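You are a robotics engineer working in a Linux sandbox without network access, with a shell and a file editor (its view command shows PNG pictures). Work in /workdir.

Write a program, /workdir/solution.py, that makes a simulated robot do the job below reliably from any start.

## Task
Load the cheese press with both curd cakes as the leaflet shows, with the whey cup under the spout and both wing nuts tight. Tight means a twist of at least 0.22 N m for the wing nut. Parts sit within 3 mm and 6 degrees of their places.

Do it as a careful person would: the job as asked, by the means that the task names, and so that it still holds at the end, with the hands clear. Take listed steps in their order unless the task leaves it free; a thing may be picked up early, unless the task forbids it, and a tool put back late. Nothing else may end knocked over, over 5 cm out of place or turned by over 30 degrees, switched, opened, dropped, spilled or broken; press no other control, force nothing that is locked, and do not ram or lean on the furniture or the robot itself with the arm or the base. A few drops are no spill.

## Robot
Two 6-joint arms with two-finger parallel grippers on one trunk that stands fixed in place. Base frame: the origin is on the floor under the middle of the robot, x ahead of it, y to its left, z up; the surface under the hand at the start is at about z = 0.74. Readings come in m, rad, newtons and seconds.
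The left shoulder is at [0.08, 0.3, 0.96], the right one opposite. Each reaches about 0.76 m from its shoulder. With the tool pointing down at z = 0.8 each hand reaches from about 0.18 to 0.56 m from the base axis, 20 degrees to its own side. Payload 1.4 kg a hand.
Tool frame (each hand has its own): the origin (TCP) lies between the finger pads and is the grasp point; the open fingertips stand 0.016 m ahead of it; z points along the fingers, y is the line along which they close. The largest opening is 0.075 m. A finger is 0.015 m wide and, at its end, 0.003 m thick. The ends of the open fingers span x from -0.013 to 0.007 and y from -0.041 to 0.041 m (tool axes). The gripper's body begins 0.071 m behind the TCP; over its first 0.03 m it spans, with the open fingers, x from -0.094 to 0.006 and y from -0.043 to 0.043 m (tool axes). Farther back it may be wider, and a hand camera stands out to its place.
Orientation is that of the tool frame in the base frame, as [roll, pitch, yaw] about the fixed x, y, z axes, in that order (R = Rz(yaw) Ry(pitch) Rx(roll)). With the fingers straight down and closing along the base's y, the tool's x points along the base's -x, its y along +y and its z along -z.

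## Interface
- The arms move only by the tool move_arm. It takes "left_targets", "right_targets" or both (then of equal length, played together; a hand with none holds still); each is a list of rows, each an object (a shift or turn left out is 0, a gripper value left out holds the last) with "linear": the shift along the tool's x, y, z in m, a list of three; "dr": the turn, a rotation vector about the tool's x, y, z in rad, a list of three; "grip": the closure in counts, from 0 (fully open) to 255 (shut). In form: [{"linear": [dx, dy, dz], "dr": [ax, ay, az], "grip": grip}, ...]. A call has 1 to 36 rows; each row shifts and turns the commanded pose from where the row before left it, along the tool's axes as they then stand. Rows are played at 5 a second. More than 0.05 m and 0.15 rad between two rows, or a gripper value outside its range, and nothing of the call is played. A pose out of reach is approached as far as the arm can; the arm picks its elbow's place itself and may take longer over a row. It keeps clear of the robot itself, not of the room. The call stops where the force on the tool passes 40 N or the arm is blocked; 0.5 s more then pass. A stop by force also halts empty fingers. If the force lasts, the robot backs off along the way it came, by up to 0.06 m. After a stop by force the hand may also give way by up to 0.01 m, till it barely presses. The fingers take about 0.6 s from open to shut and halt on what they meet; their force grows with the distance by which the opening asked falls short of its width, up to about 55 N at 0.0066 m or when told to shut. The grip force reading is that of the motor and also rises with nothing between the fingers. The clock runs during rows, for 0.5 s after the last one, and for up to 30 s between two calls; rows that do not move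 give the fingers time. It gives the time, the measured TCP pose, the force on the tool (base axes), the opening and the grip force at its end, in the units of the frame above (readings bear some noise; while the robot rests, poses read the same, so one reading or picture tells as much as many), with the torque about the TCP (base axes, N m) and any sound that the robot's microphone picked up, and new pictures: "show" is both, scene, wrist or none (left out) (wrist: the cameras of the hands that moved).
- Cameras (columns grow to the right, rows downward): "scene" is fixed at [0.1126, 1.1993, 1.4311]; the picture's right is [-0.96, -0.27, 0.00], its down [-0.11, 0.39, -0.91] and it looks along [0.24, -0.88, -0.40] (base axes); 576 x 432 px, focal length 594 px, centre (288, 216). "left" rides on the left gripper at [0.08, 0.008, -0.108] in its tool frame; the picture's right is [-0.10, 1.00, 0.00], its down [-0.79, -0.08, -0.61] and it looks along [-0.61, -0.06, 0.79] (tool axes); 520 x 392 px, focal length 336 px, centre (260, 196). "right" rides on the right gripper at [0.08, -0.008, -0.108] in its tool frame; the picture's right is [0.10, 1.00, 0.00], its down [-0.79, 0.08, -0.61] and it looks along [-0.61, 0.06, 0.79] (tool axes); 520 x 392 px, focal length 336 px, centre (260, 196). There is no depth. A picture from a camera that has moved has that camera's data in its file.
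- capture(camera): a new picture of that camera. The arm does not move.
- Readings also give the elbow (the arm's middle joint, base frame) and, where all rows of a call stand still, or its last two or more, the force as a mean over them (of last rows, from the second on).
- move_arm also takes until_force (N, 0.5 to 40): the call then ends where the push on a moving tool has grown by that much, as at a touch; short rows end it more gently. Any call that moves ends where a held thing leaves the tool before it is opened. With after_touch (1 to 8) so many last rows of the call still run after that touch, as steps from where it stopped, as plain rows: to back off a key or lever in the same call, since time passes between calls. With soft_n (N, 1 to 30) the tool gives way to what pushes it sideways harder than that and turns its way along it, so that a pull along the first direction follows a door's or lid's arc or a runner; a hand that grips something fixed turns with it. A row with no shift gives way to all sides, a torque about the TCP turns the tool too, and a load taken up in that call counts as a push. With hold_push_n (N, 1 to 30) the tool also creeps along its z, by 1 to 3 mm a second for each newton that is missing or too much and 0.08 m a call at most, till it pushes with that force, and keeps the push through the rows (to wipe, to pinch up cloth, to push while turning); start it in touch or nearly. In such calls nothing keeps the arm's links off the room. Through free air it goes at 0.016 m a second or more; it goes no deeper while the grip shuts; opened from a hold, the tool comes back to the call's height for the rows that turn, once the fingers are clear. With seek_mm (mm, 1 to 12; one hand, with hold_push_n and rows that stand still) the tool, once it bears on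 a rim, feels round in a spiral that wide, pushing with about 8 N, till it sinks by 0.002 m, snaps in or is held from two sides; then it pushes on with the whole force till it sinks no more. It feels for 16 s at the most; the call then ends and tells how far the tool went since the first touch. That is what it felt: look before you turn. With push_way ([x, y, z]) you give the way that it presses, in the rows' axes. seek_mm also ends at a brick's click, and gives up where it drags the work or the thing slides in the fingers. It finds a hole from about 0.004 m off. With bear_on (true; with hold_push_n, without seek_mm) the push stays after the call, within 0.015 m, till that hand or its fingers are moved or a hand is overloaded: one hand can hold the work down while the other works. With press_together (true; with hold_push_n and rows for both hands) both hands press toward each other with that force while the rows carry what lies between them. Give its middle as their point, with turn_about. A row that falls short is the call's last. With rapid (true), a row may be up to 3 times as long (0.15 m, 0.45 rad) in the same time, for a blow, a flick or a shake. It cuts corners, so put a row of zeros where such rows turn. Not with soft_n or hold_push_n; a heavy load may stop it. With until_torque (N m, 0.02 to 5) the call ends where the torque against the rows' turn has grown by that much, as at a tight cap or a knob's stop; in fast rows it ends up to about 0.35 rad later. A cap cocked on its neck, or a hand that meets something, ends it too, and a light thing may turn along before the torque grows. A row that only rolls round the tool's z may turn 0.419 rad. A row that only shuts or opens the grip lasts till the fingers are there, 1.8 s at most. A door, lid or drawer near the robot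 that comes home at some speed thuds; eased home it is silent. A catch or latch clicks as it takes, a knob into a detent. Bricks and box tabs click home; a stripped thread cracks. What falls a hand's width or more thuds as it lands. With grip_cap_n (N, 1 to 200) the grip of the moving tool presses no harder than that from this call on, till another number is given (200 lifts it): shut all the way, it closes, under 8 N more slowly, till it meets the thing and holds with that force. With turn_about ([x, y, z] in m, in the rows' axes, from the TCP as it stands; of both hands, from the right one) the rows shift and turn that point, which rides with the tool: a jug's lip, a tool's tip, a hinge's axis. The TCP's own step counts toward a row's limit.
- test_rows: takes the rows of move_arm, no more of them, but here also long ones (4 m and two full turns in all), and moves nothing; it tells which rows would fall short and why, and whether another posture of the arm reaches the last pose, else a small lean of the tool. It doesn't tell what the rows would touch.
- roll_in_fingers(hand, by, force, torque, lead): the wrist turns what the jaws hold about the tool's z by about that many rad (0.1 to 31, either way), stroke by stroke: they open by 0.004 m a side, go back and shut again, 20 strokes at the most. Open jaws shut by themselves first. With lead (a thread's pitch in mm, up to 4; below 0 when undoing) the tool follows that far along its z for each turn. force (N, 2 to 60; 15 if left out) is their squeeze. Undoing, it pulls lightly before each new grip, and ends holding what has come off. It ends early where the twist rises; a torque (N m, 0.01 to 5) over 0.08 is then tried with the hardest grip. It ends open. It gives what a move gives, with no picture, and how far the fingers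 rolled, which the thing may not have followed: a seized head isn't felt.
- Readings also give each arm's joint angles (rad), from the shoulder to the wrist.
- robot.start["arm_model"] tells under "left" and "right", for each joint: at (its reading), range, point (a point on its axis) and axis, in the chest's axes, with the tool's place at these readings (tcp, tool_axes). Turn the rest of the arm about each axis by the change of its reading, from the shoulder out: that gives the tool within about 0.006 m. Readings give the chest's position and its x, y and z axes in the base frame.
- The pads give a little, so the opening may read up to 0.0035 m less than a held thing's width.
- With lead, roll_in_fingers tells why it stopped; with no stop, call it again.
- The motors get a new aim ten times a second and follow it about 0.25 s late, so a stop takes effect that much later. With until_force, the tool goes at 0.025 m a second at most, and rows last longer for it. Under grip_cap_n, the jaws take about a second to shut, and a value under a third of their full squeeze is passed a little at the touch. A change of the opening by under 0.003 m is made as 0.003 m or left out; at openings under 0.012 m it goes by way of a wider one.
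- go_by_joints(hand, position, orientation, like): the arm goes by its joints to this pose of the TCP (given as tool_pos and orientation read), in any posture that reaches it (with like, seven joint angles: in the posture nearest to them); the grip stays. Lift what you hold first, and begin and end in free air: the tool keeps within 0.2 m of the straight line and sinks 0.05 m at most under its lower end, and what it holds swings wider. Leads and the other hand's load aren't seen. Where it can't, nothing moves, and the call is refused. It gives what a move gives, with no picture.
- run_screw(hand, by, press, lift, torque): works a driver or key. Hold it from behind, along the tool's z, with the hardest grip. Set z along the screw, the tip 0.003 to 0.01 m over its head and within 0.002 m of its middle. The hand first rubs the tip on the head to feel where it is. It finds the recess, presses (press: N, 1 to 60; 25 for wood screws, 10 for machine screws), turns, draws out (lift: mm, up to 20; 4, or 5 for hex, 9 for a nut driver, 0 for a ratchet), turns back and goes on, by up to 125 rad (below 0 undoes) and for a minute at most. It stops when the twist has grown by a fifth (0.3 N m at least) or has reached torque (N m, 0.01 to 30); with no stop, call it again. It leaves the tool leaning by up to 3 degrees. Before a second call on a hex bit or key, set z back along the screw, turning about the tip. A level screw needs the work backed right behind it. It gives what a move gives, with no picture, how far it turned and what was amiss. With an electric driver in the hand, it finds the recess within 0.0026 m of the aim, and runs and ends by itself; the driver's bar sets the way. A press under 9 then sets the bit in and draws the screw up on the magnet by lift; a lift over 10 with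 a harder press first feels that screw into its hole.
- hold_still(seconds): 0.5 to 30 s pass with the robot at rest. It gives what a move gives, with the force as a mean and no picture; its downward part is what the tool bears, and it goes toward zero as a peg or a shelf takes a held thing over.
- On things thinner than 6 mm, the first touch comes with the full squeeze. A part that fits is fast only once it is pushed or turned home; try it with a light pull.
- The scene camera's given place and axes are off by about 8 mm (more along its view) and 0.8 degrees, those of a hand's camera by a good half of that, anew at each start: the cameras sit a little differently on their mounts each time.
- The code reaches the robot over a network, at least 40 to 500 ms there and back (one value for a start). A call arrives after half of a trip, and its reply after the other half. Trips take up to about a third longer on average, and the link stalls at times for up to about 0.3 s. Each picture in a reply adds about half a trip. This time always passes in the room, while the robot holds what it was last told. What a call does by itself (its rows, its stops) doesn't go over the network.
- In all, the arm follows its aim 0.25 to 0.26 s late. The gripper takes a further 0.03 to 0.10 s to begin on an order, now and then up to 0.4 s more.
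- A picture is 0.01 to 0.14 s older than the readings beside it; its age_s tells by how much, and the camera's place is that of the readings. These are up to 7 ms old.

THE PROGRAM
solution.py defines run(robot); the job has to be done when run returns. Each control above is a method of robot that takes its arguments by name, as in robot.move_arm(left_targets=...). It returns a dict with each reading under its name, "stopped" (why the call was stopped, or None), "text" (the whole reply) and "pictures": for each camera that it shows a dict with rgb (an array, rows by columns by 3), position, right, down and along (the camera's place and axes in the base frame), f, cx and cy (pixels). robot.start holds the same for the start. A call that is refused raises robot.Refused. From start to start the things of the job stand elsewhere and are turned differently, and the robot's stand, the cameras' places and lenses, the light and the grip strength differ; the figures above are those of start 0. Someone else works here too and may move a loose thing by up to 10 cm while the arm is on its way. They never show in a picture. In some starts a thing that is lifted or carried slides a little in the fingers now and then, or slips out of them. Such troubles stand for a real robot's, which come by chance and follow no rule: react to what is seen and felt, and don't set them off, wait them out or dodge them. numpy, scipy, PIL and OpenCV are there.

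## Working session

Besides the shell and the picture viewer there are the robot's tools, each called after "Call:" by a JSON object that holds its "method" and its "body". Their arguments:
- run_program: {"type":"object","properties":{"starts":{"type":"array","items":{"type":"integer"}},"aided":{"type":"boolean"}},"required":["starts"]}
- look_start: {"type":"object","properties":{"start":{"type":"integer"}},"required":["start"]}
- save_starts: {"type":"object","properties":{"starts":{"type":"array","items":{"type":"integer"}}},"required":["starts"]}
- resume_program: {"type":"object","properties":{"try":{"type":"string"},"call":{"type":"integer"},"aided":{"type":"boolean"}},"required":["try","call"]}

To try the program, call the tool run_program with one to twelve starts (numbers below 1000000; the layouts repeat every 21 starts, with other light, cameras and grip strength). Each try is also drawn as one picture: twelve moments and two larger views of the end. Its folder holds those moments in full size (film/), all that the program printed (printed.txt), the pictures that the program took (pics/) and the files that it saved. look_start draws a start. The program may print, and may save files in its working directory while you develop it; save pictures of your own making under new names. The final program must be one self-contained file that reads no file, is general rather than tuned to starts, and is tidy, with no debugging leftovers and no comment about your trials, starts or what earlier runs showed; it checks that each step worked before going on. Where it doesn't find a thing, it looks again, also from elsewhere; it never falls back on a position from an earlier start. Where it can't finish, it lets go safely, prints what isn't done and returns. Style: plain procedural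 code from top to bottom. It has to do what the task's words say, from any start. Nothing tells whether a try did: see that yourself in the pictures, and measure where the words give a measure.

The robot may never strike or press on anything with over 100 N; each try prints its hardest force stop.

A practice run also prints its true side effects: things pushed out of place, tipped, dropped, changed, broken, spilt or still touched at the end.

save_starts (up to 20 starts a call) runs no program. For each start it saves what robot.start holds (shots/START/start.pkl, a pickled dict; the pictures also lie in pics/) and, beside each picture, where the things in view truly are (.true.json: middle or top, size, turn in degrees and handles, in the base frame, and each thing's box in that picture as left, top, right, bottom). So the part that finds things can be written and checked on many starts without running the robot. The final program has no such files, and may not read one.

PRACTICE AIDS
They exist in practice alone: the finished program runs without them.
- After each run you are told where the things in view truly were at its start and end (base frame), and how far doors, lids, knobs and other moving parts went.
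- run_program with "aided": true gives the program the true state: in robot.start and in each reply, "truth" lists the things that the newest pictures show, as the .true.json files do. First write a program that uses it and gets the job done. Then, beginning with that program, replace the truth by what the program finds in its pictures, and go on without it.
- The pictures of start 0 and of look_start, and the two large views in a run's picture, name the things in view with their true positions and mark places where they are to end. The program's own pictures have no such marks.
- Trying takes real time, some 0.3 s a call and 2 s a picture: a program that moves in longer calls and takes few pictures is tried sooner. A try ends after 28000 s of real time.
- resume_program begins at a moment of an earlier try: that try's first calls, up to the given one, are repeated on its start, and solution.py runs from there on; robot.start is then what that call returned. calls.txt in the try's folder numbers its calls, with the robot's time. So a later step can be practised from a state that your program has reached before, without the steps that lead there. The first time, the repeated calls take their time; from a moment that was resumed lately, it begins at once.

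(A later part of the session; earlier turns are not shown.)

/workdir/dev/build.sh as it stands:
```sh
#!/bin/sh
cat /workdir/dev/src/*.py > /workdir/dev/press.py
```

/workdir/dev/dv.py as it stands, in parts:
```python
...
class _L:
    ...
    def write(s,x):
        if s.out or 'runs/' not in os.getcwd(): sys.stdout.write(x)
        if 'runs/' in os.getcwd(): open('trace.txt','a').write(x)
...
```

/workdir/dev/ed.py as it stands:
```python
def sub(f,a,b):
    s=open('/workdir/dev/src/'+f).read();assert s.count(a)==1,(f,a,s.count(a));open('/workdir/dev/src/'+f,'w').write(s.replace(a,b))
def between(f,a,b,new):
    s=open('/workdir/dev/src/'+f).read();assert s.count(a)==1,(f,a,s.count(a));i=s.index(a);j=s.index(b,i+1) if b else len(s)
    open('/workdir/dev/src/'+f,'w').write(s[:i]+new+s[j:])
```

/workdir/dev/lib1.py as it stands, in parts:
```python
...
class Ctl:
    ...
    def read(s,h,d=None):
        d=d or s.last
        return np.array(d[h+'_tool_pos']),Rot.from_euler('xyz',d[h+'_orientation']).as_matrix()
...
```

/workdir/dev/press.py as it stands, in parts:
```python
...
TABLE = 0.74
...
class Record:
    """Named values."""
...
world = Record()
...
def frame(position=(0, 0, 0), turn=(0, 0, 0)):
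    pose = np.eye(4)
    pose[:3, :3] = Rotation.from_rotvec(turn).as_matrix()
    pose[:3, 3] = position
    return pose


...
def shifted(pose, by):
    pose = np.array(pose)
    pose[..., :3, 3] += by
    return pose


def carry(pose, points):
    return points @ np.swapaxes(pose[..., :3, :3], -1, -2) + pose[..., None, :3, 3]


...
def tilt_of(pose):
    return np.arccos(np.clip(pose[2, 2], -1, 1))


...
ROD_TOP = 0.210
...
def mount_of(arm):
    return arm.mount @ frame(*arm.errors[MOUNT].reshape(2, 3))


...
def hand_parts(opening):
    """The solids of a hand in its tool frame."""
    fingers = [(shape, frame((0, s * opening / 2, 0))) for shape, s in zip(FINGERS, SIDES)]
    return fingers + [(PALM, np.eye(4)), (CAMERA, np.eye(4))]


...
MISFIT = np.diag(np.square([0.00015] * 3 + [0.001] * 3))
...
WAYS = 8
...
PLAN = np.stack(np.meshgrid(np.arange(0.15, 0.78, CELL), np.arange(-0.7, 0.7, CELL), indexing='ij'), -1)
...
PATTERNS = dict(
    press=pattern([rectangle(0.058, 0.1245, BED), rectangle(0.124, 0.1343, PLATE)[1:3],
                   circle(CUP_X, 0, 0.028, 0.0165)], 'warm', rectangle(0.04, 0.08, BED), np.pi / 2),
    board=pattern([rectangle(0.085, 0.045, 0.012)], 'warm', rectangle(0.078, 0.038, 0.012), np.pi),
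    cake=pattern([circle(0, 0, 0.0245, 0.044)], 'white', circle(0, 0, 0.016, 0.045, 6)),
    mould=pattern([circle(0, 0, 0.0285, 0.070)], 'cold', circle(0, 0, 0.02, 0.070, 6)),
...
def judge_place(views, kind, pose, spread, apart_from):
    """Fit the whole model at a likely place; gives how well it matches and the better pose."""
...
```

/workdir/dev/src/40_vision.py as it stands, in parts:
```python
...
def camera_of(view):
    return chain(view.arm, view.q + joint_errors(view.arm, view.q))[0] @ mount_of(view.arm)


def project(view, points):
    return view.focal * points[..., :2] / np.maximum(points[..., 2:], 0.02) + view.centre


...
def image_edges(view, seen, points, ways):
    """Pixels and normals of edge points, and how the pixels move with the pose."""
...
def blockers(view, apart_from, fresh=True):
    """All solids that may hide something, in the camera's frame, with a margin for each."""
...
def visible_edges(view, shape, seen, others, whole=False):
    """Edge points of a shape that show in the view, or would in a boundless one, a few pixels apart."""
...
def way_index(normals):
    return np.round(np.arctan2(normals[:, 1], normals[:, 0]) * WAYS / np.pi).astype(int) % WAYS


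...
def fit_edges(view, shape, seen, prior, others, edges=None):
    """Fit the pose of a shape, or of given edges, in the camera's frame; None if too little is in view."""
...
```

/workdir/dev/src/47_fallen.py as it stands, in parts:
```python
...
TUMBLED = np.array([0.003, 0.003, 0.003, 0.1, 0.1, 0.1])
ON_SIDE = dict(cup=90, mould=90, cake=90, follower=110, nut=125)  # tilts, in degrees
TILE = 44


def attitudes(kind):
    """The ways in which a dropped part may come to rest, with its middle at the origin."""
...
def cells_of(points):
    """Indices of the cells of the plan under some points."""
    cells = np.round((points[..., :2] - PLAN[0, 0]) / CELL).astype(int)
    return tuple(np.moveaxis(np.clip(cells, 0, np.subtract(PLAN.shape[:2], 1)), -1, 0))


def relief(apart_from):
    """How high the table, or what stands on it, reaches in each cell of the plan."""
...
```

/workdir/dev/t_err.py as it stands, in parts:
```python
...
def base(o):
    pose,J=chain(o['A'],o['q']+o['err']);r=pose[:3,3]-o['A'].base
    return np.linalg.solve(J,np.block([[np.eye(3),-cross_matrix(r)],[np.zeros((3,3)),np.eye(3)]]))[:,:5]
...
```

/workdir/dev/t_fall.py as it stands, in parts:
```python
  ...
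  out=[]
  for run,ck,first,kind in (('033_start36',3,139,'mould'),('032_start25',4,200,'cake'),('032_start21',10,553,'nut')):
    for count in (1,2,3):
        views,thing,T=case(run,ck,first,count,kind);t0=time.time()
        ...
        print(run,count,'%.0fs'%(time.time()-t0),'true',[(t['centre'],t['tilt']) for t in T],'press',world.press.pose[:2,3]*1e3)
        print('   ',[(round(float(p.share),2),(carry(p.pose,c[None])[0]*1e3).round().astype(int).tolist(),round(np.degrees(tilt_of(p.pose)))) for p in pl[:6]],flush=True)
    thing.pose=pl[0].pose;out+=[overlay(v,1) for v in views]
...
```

View /workdir/dev/m.png

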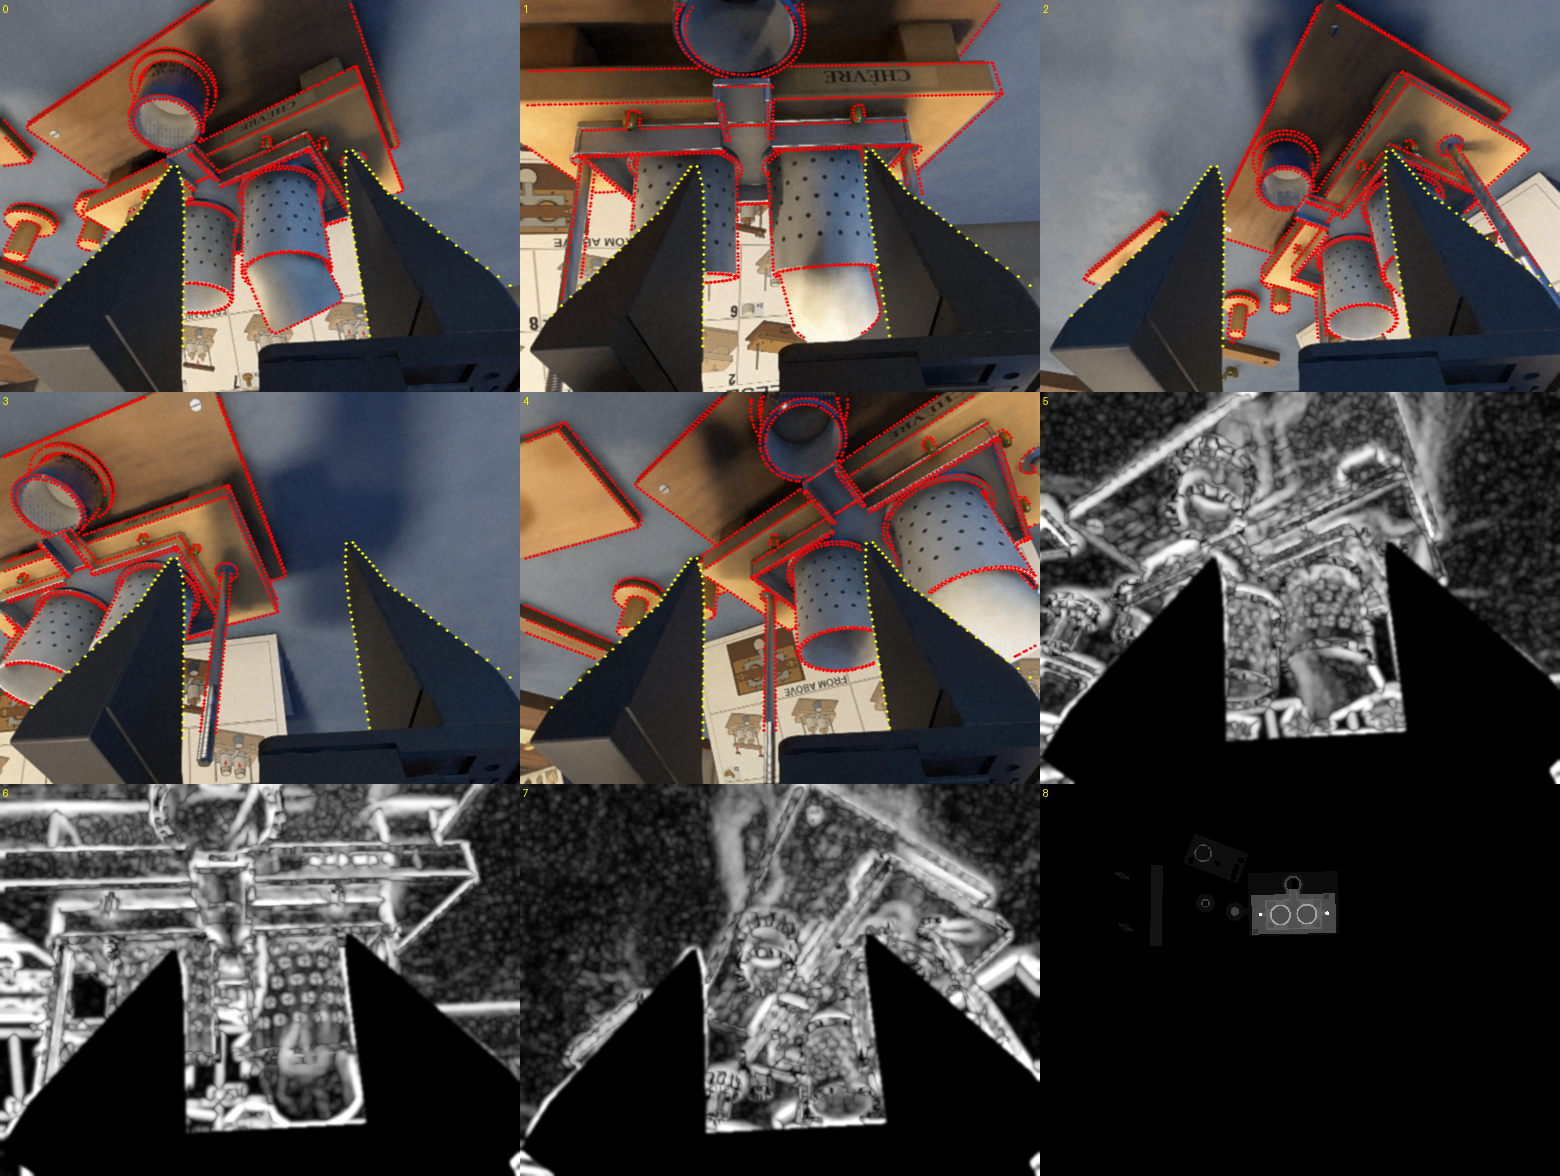

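```bash
cd /workdir/dev; cat > /tmp/e3.py <<'E'
import sys; sys.path.insert(0,'/workdir/dev')
from ed import *
between('47_fallen.py','def relief(',None,'''def relief(apart_from):
    """How high the table, or what stands on it, reaches in each cell of the plan: as it is, and with hollows filled."""
    heights = np.full(PLAN.shape[:2], TABLE, np.float32)
    for thing in world.things:
        if thing is not apart_from and not thing.holder:
            points = carry(thing.pose, np.vstack([thing.shape.skin, thing.shape.points]))
            np.maximum.at(heights, cells_of(points), points[:, 2])
    return [cv2.morphologyEx(heights, cv2.MORPH_CLOSE, cv2.getStructuringElement(cv2.MORPH_ELLIPSE, (size, size)))
            for size in (5, 21)]


def unexplained(view, apart_from):
    """The edges of a view, less clutter and less those of known things, and where the hand leaves it free."""
    known = np.zeros(view.maps.shape[1:], np.uint8)
    for thing in world.things:
        if thing is not apart_from and not thing.holder:
            seen = inv(camera_of(view)) @ thing.pose
            points, ways = visible_edges(view, thing.shape, seen, blockers(view, thing, False))
            pixels, normals, _ = image_edges(view, seen, points, ways)
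            known[(way_index(normals), *np.round(pixels).astype(int).T[::-1])] = 1
    known = [cv2.dilate(layer, np.ones((9, 9))) for layer in known | np.roll(known, 1, 0) | np.roll(known, -1, 0)]
    edges = view.maps[1] / np.float32(255)
    edges = (edges - 0.7 * np.roll(edges, WAYS // 2, 0)) * (1 - np.array(known))
    free = np.pad(np.ones(view.size[::-1] - 2, np.uint8), 1)
    for shape, at in hand_parts(view.opening)[:3]:
        corners = project(view, carry(inv(mount_of(view.arm)) @ at, shape.skin))
        cv2.fillConvexPoly(free, cv2.convexHull(corners.astype(np.int32)), 0)
    return Record(view=view, from_base=inv(camera_of(view)), free=cv2.erode(free, np.ones((7, 7))),
                  edges=np.array([cv2.GaussianBlur(cv2.dilate(layer, np.ones((3, 3))), (0, 0), 1.3) for layer in edges]))


def pixels_at(rest, points):
    """Rows and columns at which points of the base frame show."""
    pixels = np.clip(np.round(project(rest.view, carry(rest.from_base, points))), 0, rest.view.size - 1)
    return tuple(np.moveaxis(pixels.astype(int), -1, 0)[::-1])


def match_tile(cells, heights, filled, attitude, thing, rests):
    """Drop a thing in one attitude on some cells; gives the pose that the pictures bear out best."""
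    skin = carry(attitude, thing.shape.skin[::len(thing.shape.skin) // 150 + 1])
    level = (heights[cells_of(cells[:, None] + skin[:, :2])] - skin[:, 2]).max(1)
    places = np.vstack([np.c_[cells, level - sunk][level - sunk + skin[:, 2].min() > TABLE - 0.001]
                        for sunk in (0, 0.006, 0.012)])
    middle, matched, tinted, count = shifted(attitude, np.median(places, axis=0)), 0, 0, 25
    for rest in rests:
        points, ways = visible_edges(rest.view, thing.shape, rest.from_base @ middle, [], whole=True)
        points, ways = [a[np.linspace(0, len(a) - 1, 48).astype(int)] for a in (points, ways)]
        way = way_index(image_edges(rest.view, rest.from_base @ middle, points, ways)[1])
        outer, inner = [places[:, None] + size * carry(attitude, points) for size in (1, 0.6)]
        at = pixels_at(rest, outer)
        shown = rest.free[at] * (outer[..., 2] > filled[cells_of(outer)] - 0.003)
        matched += (rest.edges[(way, *at)] * shown).sum(1)
        tinted += (rest.view.colours[PATTERNS[thing.kind].colour][pixels_at(rest, inner)] / 255 * shown).sum(1)
        count = count + shown.sum(1)
    score = matched / count * (0.3 + tinted / count)
    return score.max(), shifted(attitude, places[score.argmax()])


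def search_fallen(views, thing, likely):
    """Poses of a thing that may lie anyhow on the table or on other things, the clearest first."""
    (heights, filled), rests, found = relief(thing), [unexplained(view, thing) for view in views], []
    for i, j in np.ndindex(PLAN.shape[0] // TILE + 1, PLAN.shape[1] // TILE + 1):
        cells = PLAN[i * TILE:(i + 1) * TILE:2, j * TILE:(j + 1) * TILE:2].reshape(-1, 2)
        cells = cells[cdist(cells, [arm.base[:2] for arm in world.arms]).min(1) < 0.63]
        points = np.c_[cells, filled[cells_of(cells)] + 0.01]
        worth = [rest.free[pixels_at(rest, points)] @ np.clip(1.4 - 2 * norm(carry(rest.from_base, points), axis=1), 0, 1)
                 for rest in rests]
        best = [rests[k] for k in np.argsort(worth)[::-1][:3] if worth[k] > 40]
        if best:
            matches = [match_tile(cells, heights, filled, attitude, thing, best) for attitude in attitudes(thing.kind)]
            found += sorted(matches, key=lambda match: -match[0])[:16]
    places = []
    for score, pose in [(1,p) for p in likely] + sorted(found, key=lambda match: -match[0])[:48]:
        for spread in (TUMBLED, TUMBLED / 2):
            share, pose = judge_place(views, thing.kind, pose, spread, thing)
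        places.append(Record(share=share, pose=pose, score=score, rank=len(places)))
    return sorted(places, key=lambda place: -place.share)


''')
E
python3 /tmp/e3.py; sh build.sh; python3 - <<'E'
import re
s=open('/workdir/dev/t_fall.py').read()
s=s.replace("(('033_start36',3,139,'mould'),","(('033_start36',3,145,'mould'),").replace("round(np.degrees(tilt_of(p.pose)))) for p in pl[:6]","round(np.degrees(tilt_of(p.pose))),p.rank,round(float(p.score),2)) for p in pl[:5]")
open('/workdir/dev/t_fall.py','w').write(s)
E
python3 t_fall.py
```

```text
033_start36 1 12s true [([0.334, 0.318, 0.77], 90)] press [525.75  -3.18]
    [(0.49, [557, -122, 949], 17, 13, 0.19), (0.48, [556, -121, 949], 18, 5, 0.2), (0.44, [539, -111, 958], 91, 1, 0.21), (0.44, [553, -118, 948], 20, 19, 0.17), (0.44, [547, -120, 950], 91, 4, 0.2)]
033_start36 2 21s true [([0.334, 0.318, 0.77], 90)] press [525.77  -3.18]
    [(0.77, [324, 317, 770], 92, 20, 0.2), (0.58, [320, 315, 781], 68, 24, 0.2), (0.5, [325, 304, 779], 71, 1, 0.25), (0.49, [478, 95, 851], 28, 23, 0.2), (0.48, [487, 86, 849], 23, 16, 0.2)]
033_start36 3 31s true [([0.334, 0.318, 0.77], 90)] press [525.58  -3.1 ]
    [(0.57, [319, 314, 781], 68, 8, 0.23), (0.52, [324, 303, 778], 71, 3, 0.25), (0.47, [314, 316, 785], 48, 36, 0.19), (0.46, [551, -119, 948], 20, 41, 0.19), (0.45, [548, -131, 947], 18, 25, 0.2)]
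032_start25 1 9s true [([0.542, 0.092, 0.883], 28)] press [538.35  59.51]
    [(0.52, [572, 93, 872], 27, 29, 0.12), (0.51, [541, 128, 930], 24, 13, 0.13), (0.45, [596, 135, 846], 22, 36, 0.12), (0.44, [590, 136, 849], 23, 6, 0.13), (0.42, [500, 70, 885], 88, 40, 0.11)]
032_start25 2 15s true [([0.542, 0.092, 0.883], 28)] press [538.31  59.52]
    [(0.52, [589, 54, 876], 90, 14, 0.19), (0.51, [510, 40, 875], 94, 38, 0.16), (0.48, [569, 26, 875], 22, 18, 0.18), (0.47, [562, 103, 893], 94, 30, 0.18), (0.47, [595, 49, 876], 90, 2, 0.2)]
032_start25 3 23s true [([0.542, 0.092, 0.883], 28)] press [538.31  59.54]
    [(0.73, [542, 100, 883], 26, 14, 0.18), (0.58, [595, 47, 875], 91, 7, 0.18), (0.57, [542, 99, 881], 23, 36, 0.15), (0.54, [594, 49, 875], 89, 25, 0.17), (0.49, [570, 23, 871], 20, 15, 0.18)]
032_start21 1 11s true [([0.335, 0.003, 0.748], 125)] press [538.42  -2.86]
    [(0.76, [336, 1, 748], 125, 0, 0.33), (0.53, [336, 8, 750], 5, 3, 0.27), (0.51, [333, 5, 750], 66, 1, 0.27), (0.46, [334, 4, 752], 44, 32, 0.21), (0.46, [337, 1, 749], 124, 9, 0.23)]
032_start21 2 22s true [([0.335, 0.003, 0.748], 125)] press [538.42  -2.86]
    [(0.84, [336, 1, 748], 125, 0, 0.5), (0.66, [336, 1, 748], 127, 4, 0.33), (0.57, [335, 2, 748], 91, 1, 0.44), (0.57, [336, 1, 747], 126, 10, 0.31), (0.55, [334, 4, 751], 2, 21, 0.29)]
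032_start21 3 30s true [([0.335, 0.003, 0.748], 125)] press [538.44  -2.87]
    [(0.85, [336, 1, 748], 125, 0, 0.5), (0.6, [336, 2, 748], 127, 2, 0.35), (0.55, [335, 3, 748], 91, 1, 0.42), (0.52, [337, 7, 751], 49, 19, 0.3), (0.51, [335, 7, 753], 27, 26, 0.29)]
```

```bash
cd /workdir/dev; cat > /tmp/e4.py <<'E'
import sys; sys.path.insert(0,'/workdir/dev')
from ed import *
between('47_fallen.py','''    places = []
    for score, pose in''',None,'''    starts = likely + [pose for _, pose in sorted(found, key=lambda match: -match[0])[:40]]
    places, random = [], np.random.default_rng(0)
    middle = frame((thing.shape.low + thing.shape.high) / 2)
    for _ in range(4):
        for pose in starts:
            for spread in (TUMBLED, TUMBLED / 2):
                share, pose = judge_place(views, thing.kind, pose, spread, thing)
            places.append(Record(share=share, pose=pose, rank=len(places), score=0))
        places.sort(key=lambda place: -place.share)
        starts = [place.pose @ middle @ frame(*random.normal(0, 1.8 * TUMBLED).reshape(2, 3)) @ inv(middle) for place in places[:4] * 4]
    return places


''')
sub('47_fallen.py','np.ones((3, 3))), (0, 0), 1.3)','np.ones((DIL, DIL))), (0, 0), DIL * 0.43)')
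sub('47_fallen.py','TILE = 44','TILE = 44\nDIL = 3')
E
python3 /tmp/e4.py; sh build.sh; sed -i 's/for count in (1,2,3):/for count in (2,3,4):/; s/^  out=\[\]/  out=[];P.DIL=int(sys.argv[1])/; s/pl\[:5\]/pl[:4]/' t_fall.py; (python3 t_fall.py 3 > /tmp/f3.txt &  python3 t_fall.py 5 > /tmp/f5.txt; wait); cat /tmp/f3.txt /tmp/f5.txt | cut -c1-200
```

```text
033_start36 2 33s true [([0.334, 0.318, 0.77], 90)] press [525.77  -3.18]
    [(0.77, [324, 317, 770], 93, 58, 0.0), (0.77, [323, 316, 771], 92, 68, 0.0), (0.77, [324, 317, 769], 92, 40, 0.0), (0.77, [324, 317, 770], 92, 20, 0.0)]
033_start36 3 44s true [([0.334, 0.318, 0.77], 90)] press [525.58  -3.1 ]
    [(0.76, [322, 316, 770], 93, 77, 0.0), (0.6, [319, 314, 778], 65, 81, 0.0), (0.57, [319, 314, 781], 68, 8, 0.0), (0.57, [322, 315, 771], 67, 65, 0.0)]
033_start36 4 56s true [([0.334, 0.318, 0.77], 90)] press [525.53  -3.02]
    [(0.69, [542, 96, 989], 76, 70, 0.0), (0.68, [540, 96, 991], 78, 53, 0.0), (0.68, [550, 98, 986], 76, 65, 0.0), (0.66, [541, 96, 989], 76, 82, 0.0)]
032_start25 2 30s true [([0.542, 0.092, 0.883], 28)] press [538.31  59.52]
    [(0.52, [589, 54, 876], 90, 14, 0.0), (0.52, [506, 40, 874], 90, 65, 0.0), (0.51, [510, 40, 875], 94, 38, 0.0), (0.51, [588, 50, 876], 90, 84, 0.0)]
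032_start25 3 39s true [([0.542, 0.092, 0.883], 28)] press [538.31  59.54]
    [(0.74, [541, 101, 883], 28, 70, 0.0), (0.73, [542, 100, 883], 26, 14, 0.0), (0.73, [541, 101, 883], 28, 40, 0.0), (0.73, [542, 100, 883], 26, 65, 0.0)]
032_start25 4 43s true [([0.542, 0.092, 0.883], 28)] press [538.31  59.55]
    [(0.72, [509, 179, 932], 42, 10, 0.0), (0.7, [511, 179, 930], 42, 61, 0.0), (0.7, [504, 180, 934], 41, 84, 0.0), (0.68, [511, 179, 933], 44, 40, 0.0)]
032_start21 2 38s true [([0.335, 0.003, 0.748], 125)] press [538.42  -2.86]
    [(0.84, [334, 2, 756], 125, 58, 0.0), (0.84, [336, 1, 748], 125, 0, 0.0), (0.81, [337, 0, 746], 125, 40, 0.0), (0.79, [334, 2, 756], 125, 83, 0.0)]
032_start21 3 49s true [([0.335, 0.003, 0.748], 125)] press [538.44  -2.87]
    [(0.85, [336, 1, 750], 125, 81, 0.0), (0.85, [336, 1, 748], 125, 0, 0.0), (0.85, [337, 1, 745], 125, 40, 0.0), (0.84, [335, 2, 755], 126, 58, 0.0)]
032_start21 4 57s true [([0.335, 0.003, 0.748], 125)] press [538.45  -2.87]
    [(0.86, [336, 0, 745], 126, 40, 0.0), (0.85, [335, 0, 748], 125, 0, 0.0), (0.85, [337, 0, 742], 126, 68, 0.0), (0.83, [335, 1, 750], 127, 45, 0.0)]
033_start36 2 33s true [([0.334, 0.318, 0.77], 90)] press [525.77  -3.18]
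    [(0.72, [326, 317, 765], 90, 86, 0.0), (0.58, [320, 315, 781], 68, 36, 0.0), (0.57, [323, 316, 772], 65, 65, 0.0), (0.56, [322, 316, 775], 65, 44, 0.0)]
033_start36 3 47s true [([0.334, 0.318, 0.77], 90)] press [525.58  -3.1 ]
    [(0.76, [322, 316, 770], 93, 77, 0.0), (0.6, [319, 314, 778], 65, 81, 0.0), (0.57, [319, 314, 781], 68, 17, 0.0), (0.57, [322, 315, 771], 67, 65, 0.0)]
033_start36 4 54s true [([0.334, 0.318, 0.77], 90)] press [525.53  -3.02]
    [(0.7, [537, 94, 991], 76, 65, 0.0), (0.65, [505, 101, 970], 32, 45, 0.0), (0.65, [506, 101, 970], 31, 59, 0.0), (0.6, [548, 98, 988], 78, 58, 0.0)]
032_start25 2 30s true [([0.542, 0.092, 0.883], 28)] press [538.31  59.52]
    [(0.52, [589, 54, 876], 90, 21, 0.0), (0.52, [606, 49, 874], 89, 85, 0.0), (0.51, [592, 51, 876], 92, 45, 0.0), (0.51, [588, 50, 876], 90, 84, 0.0)]
032_start25 3 40s true [([0.542, 0.092, 0.883], 28)] press [538.31  59.54]
    [(0.74, [541, 101, 883], 28, 70, 0.0), (0.73, [542, 100, 883], 26, 19, 0.0), (0.73, [541, 101, 883], 28, 40, 0.0), (0.73, [542, 100, 883], 26, 65, 0.0)]
032_start25 4 45s true [([0.542, 0.092, 0.883], 28)] press [538.31  59.55]
    [(0.72, [509, 179, 932], 42, 14, 0.0), (0.7, [511, 179, 930], 42, 61, 0.0), (0.7, [504, 180, 934], 41, 84, 0.0), (0.68, [511, 179, 933], 44, 40, 0.0)]
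032_start21 2 37s true [([0.335, 0.003, 0.748], 125)] press [538.42  -2.86]
    [(0.84, [334, 2, 756], 125, 58, 0.0), (0.84, [336, 1, 748], 125, 0, 0.0), (0.81, [337, 0, 746], 125, 40, 0.0), (0.79, [334, 2, 756], 125, 83, 0.0)]
032_start21 3 49s true [([0.335, 0.003, 0.748], 125)] press [538.44  -2.87]
    [(0.85, [336, 1, 750], 125, 81, 0.0), (0.85, [336, 1, 748], 125, 0, 0.0), (0.85, [337, 1, 745], 125, 40, 0.0), (0.84, [335, 2, 755], 126, 58, 0.0)]
032_start21 4 58s true [([0.335, 0.003, 0.748], 125)] press [538.45  -2.87]
    [(0.86, [336, 0, 745], 126, 40, 0.0), (0.85, [335, 0, 748], 125, 0, 0.0), (0.85, [337, 0, 742], 126, 68, 0.0), (0.83, [335, 1, 750], 127, 45, 0.0)]
```

```bash
cd /workdir/dev; cat > /tmp/e5.py <<'E'
import sys; sys.path.insert(0,'/workdir/dev')
from ed import *
between('47_fallen.py','def search_fallen(',None,'''def weigh_pose(views, thing, pose):
    """Fit one pose to the nearest views; its evidence is how many more edges match than would by chance."""
    views = sorted(views, key=lambda view: norm(camera_of(view)[:3, 3] - pose[:3, 3]))
    for spread in (TUMBLED, TUMBLED / 2):
        prior, evidence, used = np.diag(np.square(spread)), 0, 0
        for view in views:
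            seen = inv(camera_of(view)) @ pose
            fit = used < 4 and fit_edges(view, thing.shape, seen, prior + 16 * MISFIT, blockers(view, thing, False))
            if fit:
                evidence, used = evidence + fit.count * (fit.share - 0.48), used + 1
            if fit and fit.share > 0.45:
                gain = prior @ inv(np.eye(6) + fit.info @ (prior + 16 * MISFIT))
                prior, pose = prior - gain @ fit.info @ prior, pose @ frame(*(gain @ fit.pull).reshape(2, 3))
    return Record(evidence=evidence, pose=pose)


def search_fallen(views, thing, likely):
    """The best pose for a thing that may lie anyhow on the table or on other things, or at some likely places."""
    (heights, filled), rests, found = relief(thing), [unexplained(view, thing) for view in views], []
    for i, j in np.ndindex(PLAN.shape[0] // TILE + 1, PLAN.shape[1] // TILE + 1):
        cells = PLAN[i * TILE:(i + 1) * TILE:2, j * TILE:(j + 1) * TILE:2].reshape(-1, 2)
        cells = cells[cdist(cells, [arm.base[:2] for arm in world.arms]).min(1) < 0.63]
        points = np.c_[cells, filled[cells_of(cells)] + 0.01]
        worth = [rest.free[pixels_at(rest, points)] @ np.clip(1.4 - 2 * norm(carry(rest.from_base, points), axis=1), 0, 1)
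                 for rest in rests]
        best = [rests[k] for k in np.argsort(worth)[::-1][:3] if worth[k] > 40]
        if best:
            matches = [match_tile(cells, heights, filled, attitude, thing, best) for attitude in attitudes(thing.kind)]
            found += sorted(matches, key=lambda match: -match[0])[:16]
    starts = likely + [pose for _, pose in sorted(found, key=lambda match: -match[0])[:48]]
    places, random = [Record(evidence=0, pose=thing.pose)], np.random.default_rng(0)
    middle = frame((thing.shape.low + thing.shape.high) / 2)
    for _ in range(4):
        places = sorted(places + [weigh_pose(views, thing, pose) for pose in starts], key=lambda place: -place.evidence)
        starts = [place.pose @ middle @ frame(*random.normal(0, TUMBLED * (1, 1, 1, 2, 2, 2)).reshape(2, 3)) @ inv(middle)
                  for place in places[:4] * 4]
    return places


''')
sub('47_fallen.py','np.ones((DIL, DIL))), (0, 0), DIL * 0.43)','np.ones((3, 3))), (0, 0), 1.3)')
sub('47_fallen.py','\nDIL = 3','')
sub('47_fallen.py','''    return [cv2.morphologyEx(''','''    heights[heights > TABLE + ROD_TOP - 0.01] = TABLE
    return [cv2.morphologyEx(''')
E
python3 /tmp/e5.py; sh build.sh; python3 - <<'E'
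s=open('/workdir/dev/t_fall.py').read()
s=s.replace(";P.DIL=int(sys.argv[1])","").replace("for count in (2,3,4):","for count in eval(sys.argv[1]):").replace("round(float(p.share),2)","round(float(p.evidence))").replace(",p.rank,round(float(p.score),2)) for p in pl[:4]",") for p in pl[:2]+[q for q in pl if norm((q.pose-pl[0].pose)[:3,3])>0.04][:2]")
open('/workdir/dev/t_fall.py','w').write(s)
E
(python3 t_fall.py 2,4 > /tmp/f3.txt &  python3 t_fall.py 3,5 > /tmp/f5.txt; wait); cat /tmp/f3.txt /tmp/f5.txt | cut -c1-200
```

```text
033_start36 2 29s true [([0.334, 0.318, 0.77], 90)] press [525.77  -3.18]
    [(22, [322, 316, 775], 94), (21, [323, 316, 771], 93), (10, [491, 94, 850], 63), (8, [492, 94, 855], 68)]
033_start36 4 58s true [([0.334, 0.318, 0.77], 90)] press [525.53  -3.02]
    [(21, [323, 316, 771], 93), (21, [324, 316, 769], 92), (8, [327, 304, 773], 71), (8, [328, 305, 771], 71)]
032_start25 2 30s true [([0.542, 0.092, 0.883], 28)] press [538.31  59.52]
    [(20, [538, 26, 897], 6), (19, [539, 26, 896], 8), (13, [510, 40, 875], 93), (11, [507, 43, 873], 85)]
032_start25 4 44s true [([0.542, 0.092, 0.883], 28)] press [538.31  59.55]
    [(12, [605, 158, 847], 86), (11, [606, 158, 847], 88), (9, [598, 47, 875], 88), (8, [597, 43, 869], 46)]
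032_start21 2 40s true [([0.335, 0.003, 0.748], 125)] press [538.42  -2.86]
    [(45, [336, 1, 749], 125), (45, [336, 0, 749], 125), (2, [468, 68, 792], 89), (0, [0, 0, 11], 0)]
032_start21 4 57s true [([0.335, 0.003, 0.748], 125)] press [538.45  -2.87]
    [(68, [335, 0, 748], 125), (66, [335, 0, 748], 125), (2, [468, 66, 804], 122), (1, [456, 35, 794], 126)]
033_start36 3 44s true [([0.334, 0.318, 0.77], 90)] press [525.58  -3.1 ]
    [(21, [322, 316, 772], 93), (16, [321, 314, 775], 90), (8, [325, 303, 777], 71), (8, [324, 303, 778], 71)]
033_start36 5 68s true [([0.334, 0.318, 0.77], 90)] press [525.51  -3.01]
    [(18, [321, 315, 775], 91), (14, [319, 314, 781], 68), (8, [323, 302, 777], 76), (8, [323, 304, 780], 71)]
032_start25 3 36s true [([0.542, 0.092, 0.883], 28)] press [538.31  59.54]
    [(32, [543, 100, 883], 28), (32, [543, 100, 883], 28), (11, [597, 47, 875], 90), (8, [589, 50, 872], 14)]
032_start25 5 50s true [([0.542, 0.092, 0.883], 28)] press [538.33  59.51]
    [(12, [601, 159, 850], 88), (12, [596, 49, 875], 90), (12, [596, 49, 875], 90), (7, [599, 47, 874], 92)]
032_start21 3 45s true [([0.335, 0.003, 0.748], 125)] press [538.44  -2.87]
    [(65, [336, 1, 748], 125), (64, [336, 1, 749], 126), (4, [459, 100, 794], 125), (3, [467, 93, 791], 91)]
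032_start21 5 52s true [([0.335, 0.003, 0.748], 125)] press [538.47  -2.88]
    [(89, [335, 0, 751], 125), (88, [336, 0, 751], 125), (4, [469, 92, 784], 45), (2, [459, 99, 795], 126)]
```

```bash
cd /workdir; ls; wc -l dev/src/*.py; df -h /workdir | tail -1; ls runs | tail -5; cat dev/src/90_job.py
```

```text
dev
pics
runs
shots
solution.py
start0
   97 dev/src/10_head.py
  125 dev/src/20_shapes.py
   67 dev/src/25_parts.py
  208 dev/src/30_arm.py
  247 dev/src/40_vision.py
  125 dev/src/45_search.py
  124 dev/src/47_fallen.py
  217 dev/src/50_motion.py
  132 dev/src/60_look.py
   84 dev/src/70_plan.py
  190 dev/src/80_handle.py
  106 dev/src/84_bar.py
  153 dev/src/86_nuts.py
  150 dev/src/90_job.py
 2025 total
/dev/vda        252G  5.2G   76G   7% /
033_start33
033_start34
033_start36
033_start37
033_start56
# ---------------------------------------------------------------- the job

SYMMETRY = dict(pan=(0,), bar=(0, np.pi), nut=(0, np.pi))
AWKWARD = 9.0


def free_places(thing):
    """Open places on the table, spread out from the middle in front of the press."""
    grid = np.array([(x, y, TABLE + 0.005) for x in np.arange(0.30, 0.56, 0.03) for y in np.arange(-0.51, 0.52, 0.03)])
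    gaps = np.min([distance(shape, carry(inv(at), grid)) for shape, at in scenery(thing)], axis=0)
    gaps -= norm(thing.shape.skin[:, :2], axis=1).max()
    places = []
    for k in np.argsort(norm(grid[:, :2] - (0.33, 0), axis=1) - 4 * np.minimum(gaps, 0.05)):
        if gaps[k] > 0.02 and all(norm(grid[k] - place[:3, 3]) > 0.1 for place in places):
            places.append(upright(*grid[k, :2], TABLE))
    return places[:10]


def make_way(thing, plan_for):
    """Move a thing, or else a neighbour, to a place where a good plan for it opens up."""
    for mover in sorted(loose_things(), key=lambda other: norm((other.pose - thing.pose)[:2, 3]))[:4]:
        stood, turns = mover.pose, SYMMETRY.get(mover.kind, ANY)
        for place in free_places(mover):
            move = cheapest([plan_move(arm, mover, place, 0.02, turns) for arm in world.arms])
            mover.pose = place
            helps = move.cost < AWKWARD and plan_for(thing).cost < AWKWARD
            mover.pose = stood
            if helps:
                take(move)
                return set_down(mover, place @ upright(0, 0, 0, best_turn(mover, place, 0.02, turns)))


def fetch(kind, plan_for):
    """Take the part of a kind that is easiest to bring to its place."""
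    plan = cheapest([plan_for(thing) for thing in loose_things() if thing.kind == kind])
    if plan.cost > AWKWARD:
        make_way(plan.thing, plan_for)
        plan = plan_for(plan.thing)
    if np.isinf(plan.cost):
        raise Trouble(f'there is no way to take the {kind}')
    take(plan)
    return plan


def load(kind, seat):
    goal, arms = over_seat(seat, seat.lowest), [arm for arm in world.arms if arm.side != -seat.rod]
    thing = fetch(kind, lambda part: cheapest([plan_move(arm, part, goal, seat.rise, seat.turns) for arm in arms])).thing
    put(thing, seat)
    thing.done = True
    return thing


def load_cup():
    load('cup', seat_in(world.press, (CUP_X, 0, PLATE), 0.0065, -0.004, 0.0006, play=0.002))


def load_pan():
    load('pan', seat_in(world.press, (0, 0, BED), 0.008, -0.004, 0.0007, front=0.065, turns=(0,)))


def load_mould(side):
    world.moulds[side] = load('mould', seat_in(all_of('pan')[0], (0, side * MOULD_Y, 0.004), 0.004, -0.004, 0.0006))


def load_cake(side):
    load('cake', seat_in(world.moulds[side], (0, 0, 0.0035), 0.0665, 0.0405, 0.001, play=0.004))


def load_follower(side):
    load('follower', seat_in(world.moulds[side], (0, 0, 0.049), 0.021, 0.001, 0.0008, play=0.002))


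def load_bar():
    bar = all_of('bar')[0]
    if not bar.holder:
        pass_bar(fetch('bar', lambda part: cheapest([plan_bar(part, arm) for arm in world.arms])))
    thread_bar(bar)
    bar.done = True


def load_nut(side):
    world.nuts[side] = load('nut', seat_in(world.press, (0, side * ROD_Y, THREAD_START), ROD_TOP - THREAD_START,
                                           -0.004, 0.0005, play=0.002, turns=ANY[::2], rod=side))


STEPS = [('finding the parts', find_parts), ('the cup', load_cup), ('the pan', load_pan),
         ('the right mould', load_mould, -1), ('the left mould', load_mould, 1),
         ('the left cake', load_cake, 1), ('the right cake', load_cake, -1),
         ('the left follower', load_follower, 1), ('the right follower', load_follower, -1),
         ('the bar', load_bar), ('the right nut', load_nut, -1), ('the left nut', load_nut, 1),
         ('tightening the nuts', tighten_nuts)]


def empty_hands():
    """After a mishap: open and draw back, note what has dropped, and put back what is still held."""
    for arm in sorted(world.arms, key=lambda arm: arm.held is not None):
        thing = arm.held
        if thing:
            set_grip(arm, 0, arm.way.force)
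        if thing and arm.opening > 0.6 * arm.way.width:
            rise(arm, 0.045)
            if thing.source is not None:
                set_down(thing, thing.source)
            continue
        if thing:
            hand_over(thing, None)
            reset_thing(thing, upright(*thing.pose[:2, 3], TABLE, yaw_of(thing.pose)), STANDING)
            thing.lost = True
        if clearance(tool_of(arm)[None], moving_skin(arm), obstacles(arm))[0] < 0.02:
            set_grip(arm, max(arm.opening, 0.06))
            draw_back(arm)


def insist(step, *arguments):
    """Do a step; after a mishap, sort things out and do it again.  Tells whether it got done."""
    for attempt in range(6):
        try:
            if attempt:
                empty_hands()
            for thing in world.things:
                if thing.lost and step is not withdraw:
                    find_again(thing)
            step(*arguments)
            return True
        except (Trouble, world.robot.Refused) as trouble:
            print(f'Mishap: {trouble}.')
    return False


def withdraw():
    empty_hands()
    for arm in world.arms:
        rest(arm)


def begin(robot):
    world.robot, world.reading, world.cov = robot, robot.start, np.zeros((0, 0))
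    world.things, world.press, world.moulds, world.nuts = [], None, {}, {}
    world.arms = [make_arm('left', 1), make_arm('right', -1)]
    correct(np.zeros(len(world.cov)))
    take_reading(robot.start)


def run(robot):
    begin(robot)
    steps = list(STEPS)
    while steps and insist(*steps[0][1:]):
        steps.pop(0)
    insist(withdraw)
    print('Not done: ' + ', '.join(step[0] for step in steps) + '.' if steps else 'The press is loaded and both nuts are tight.')
```

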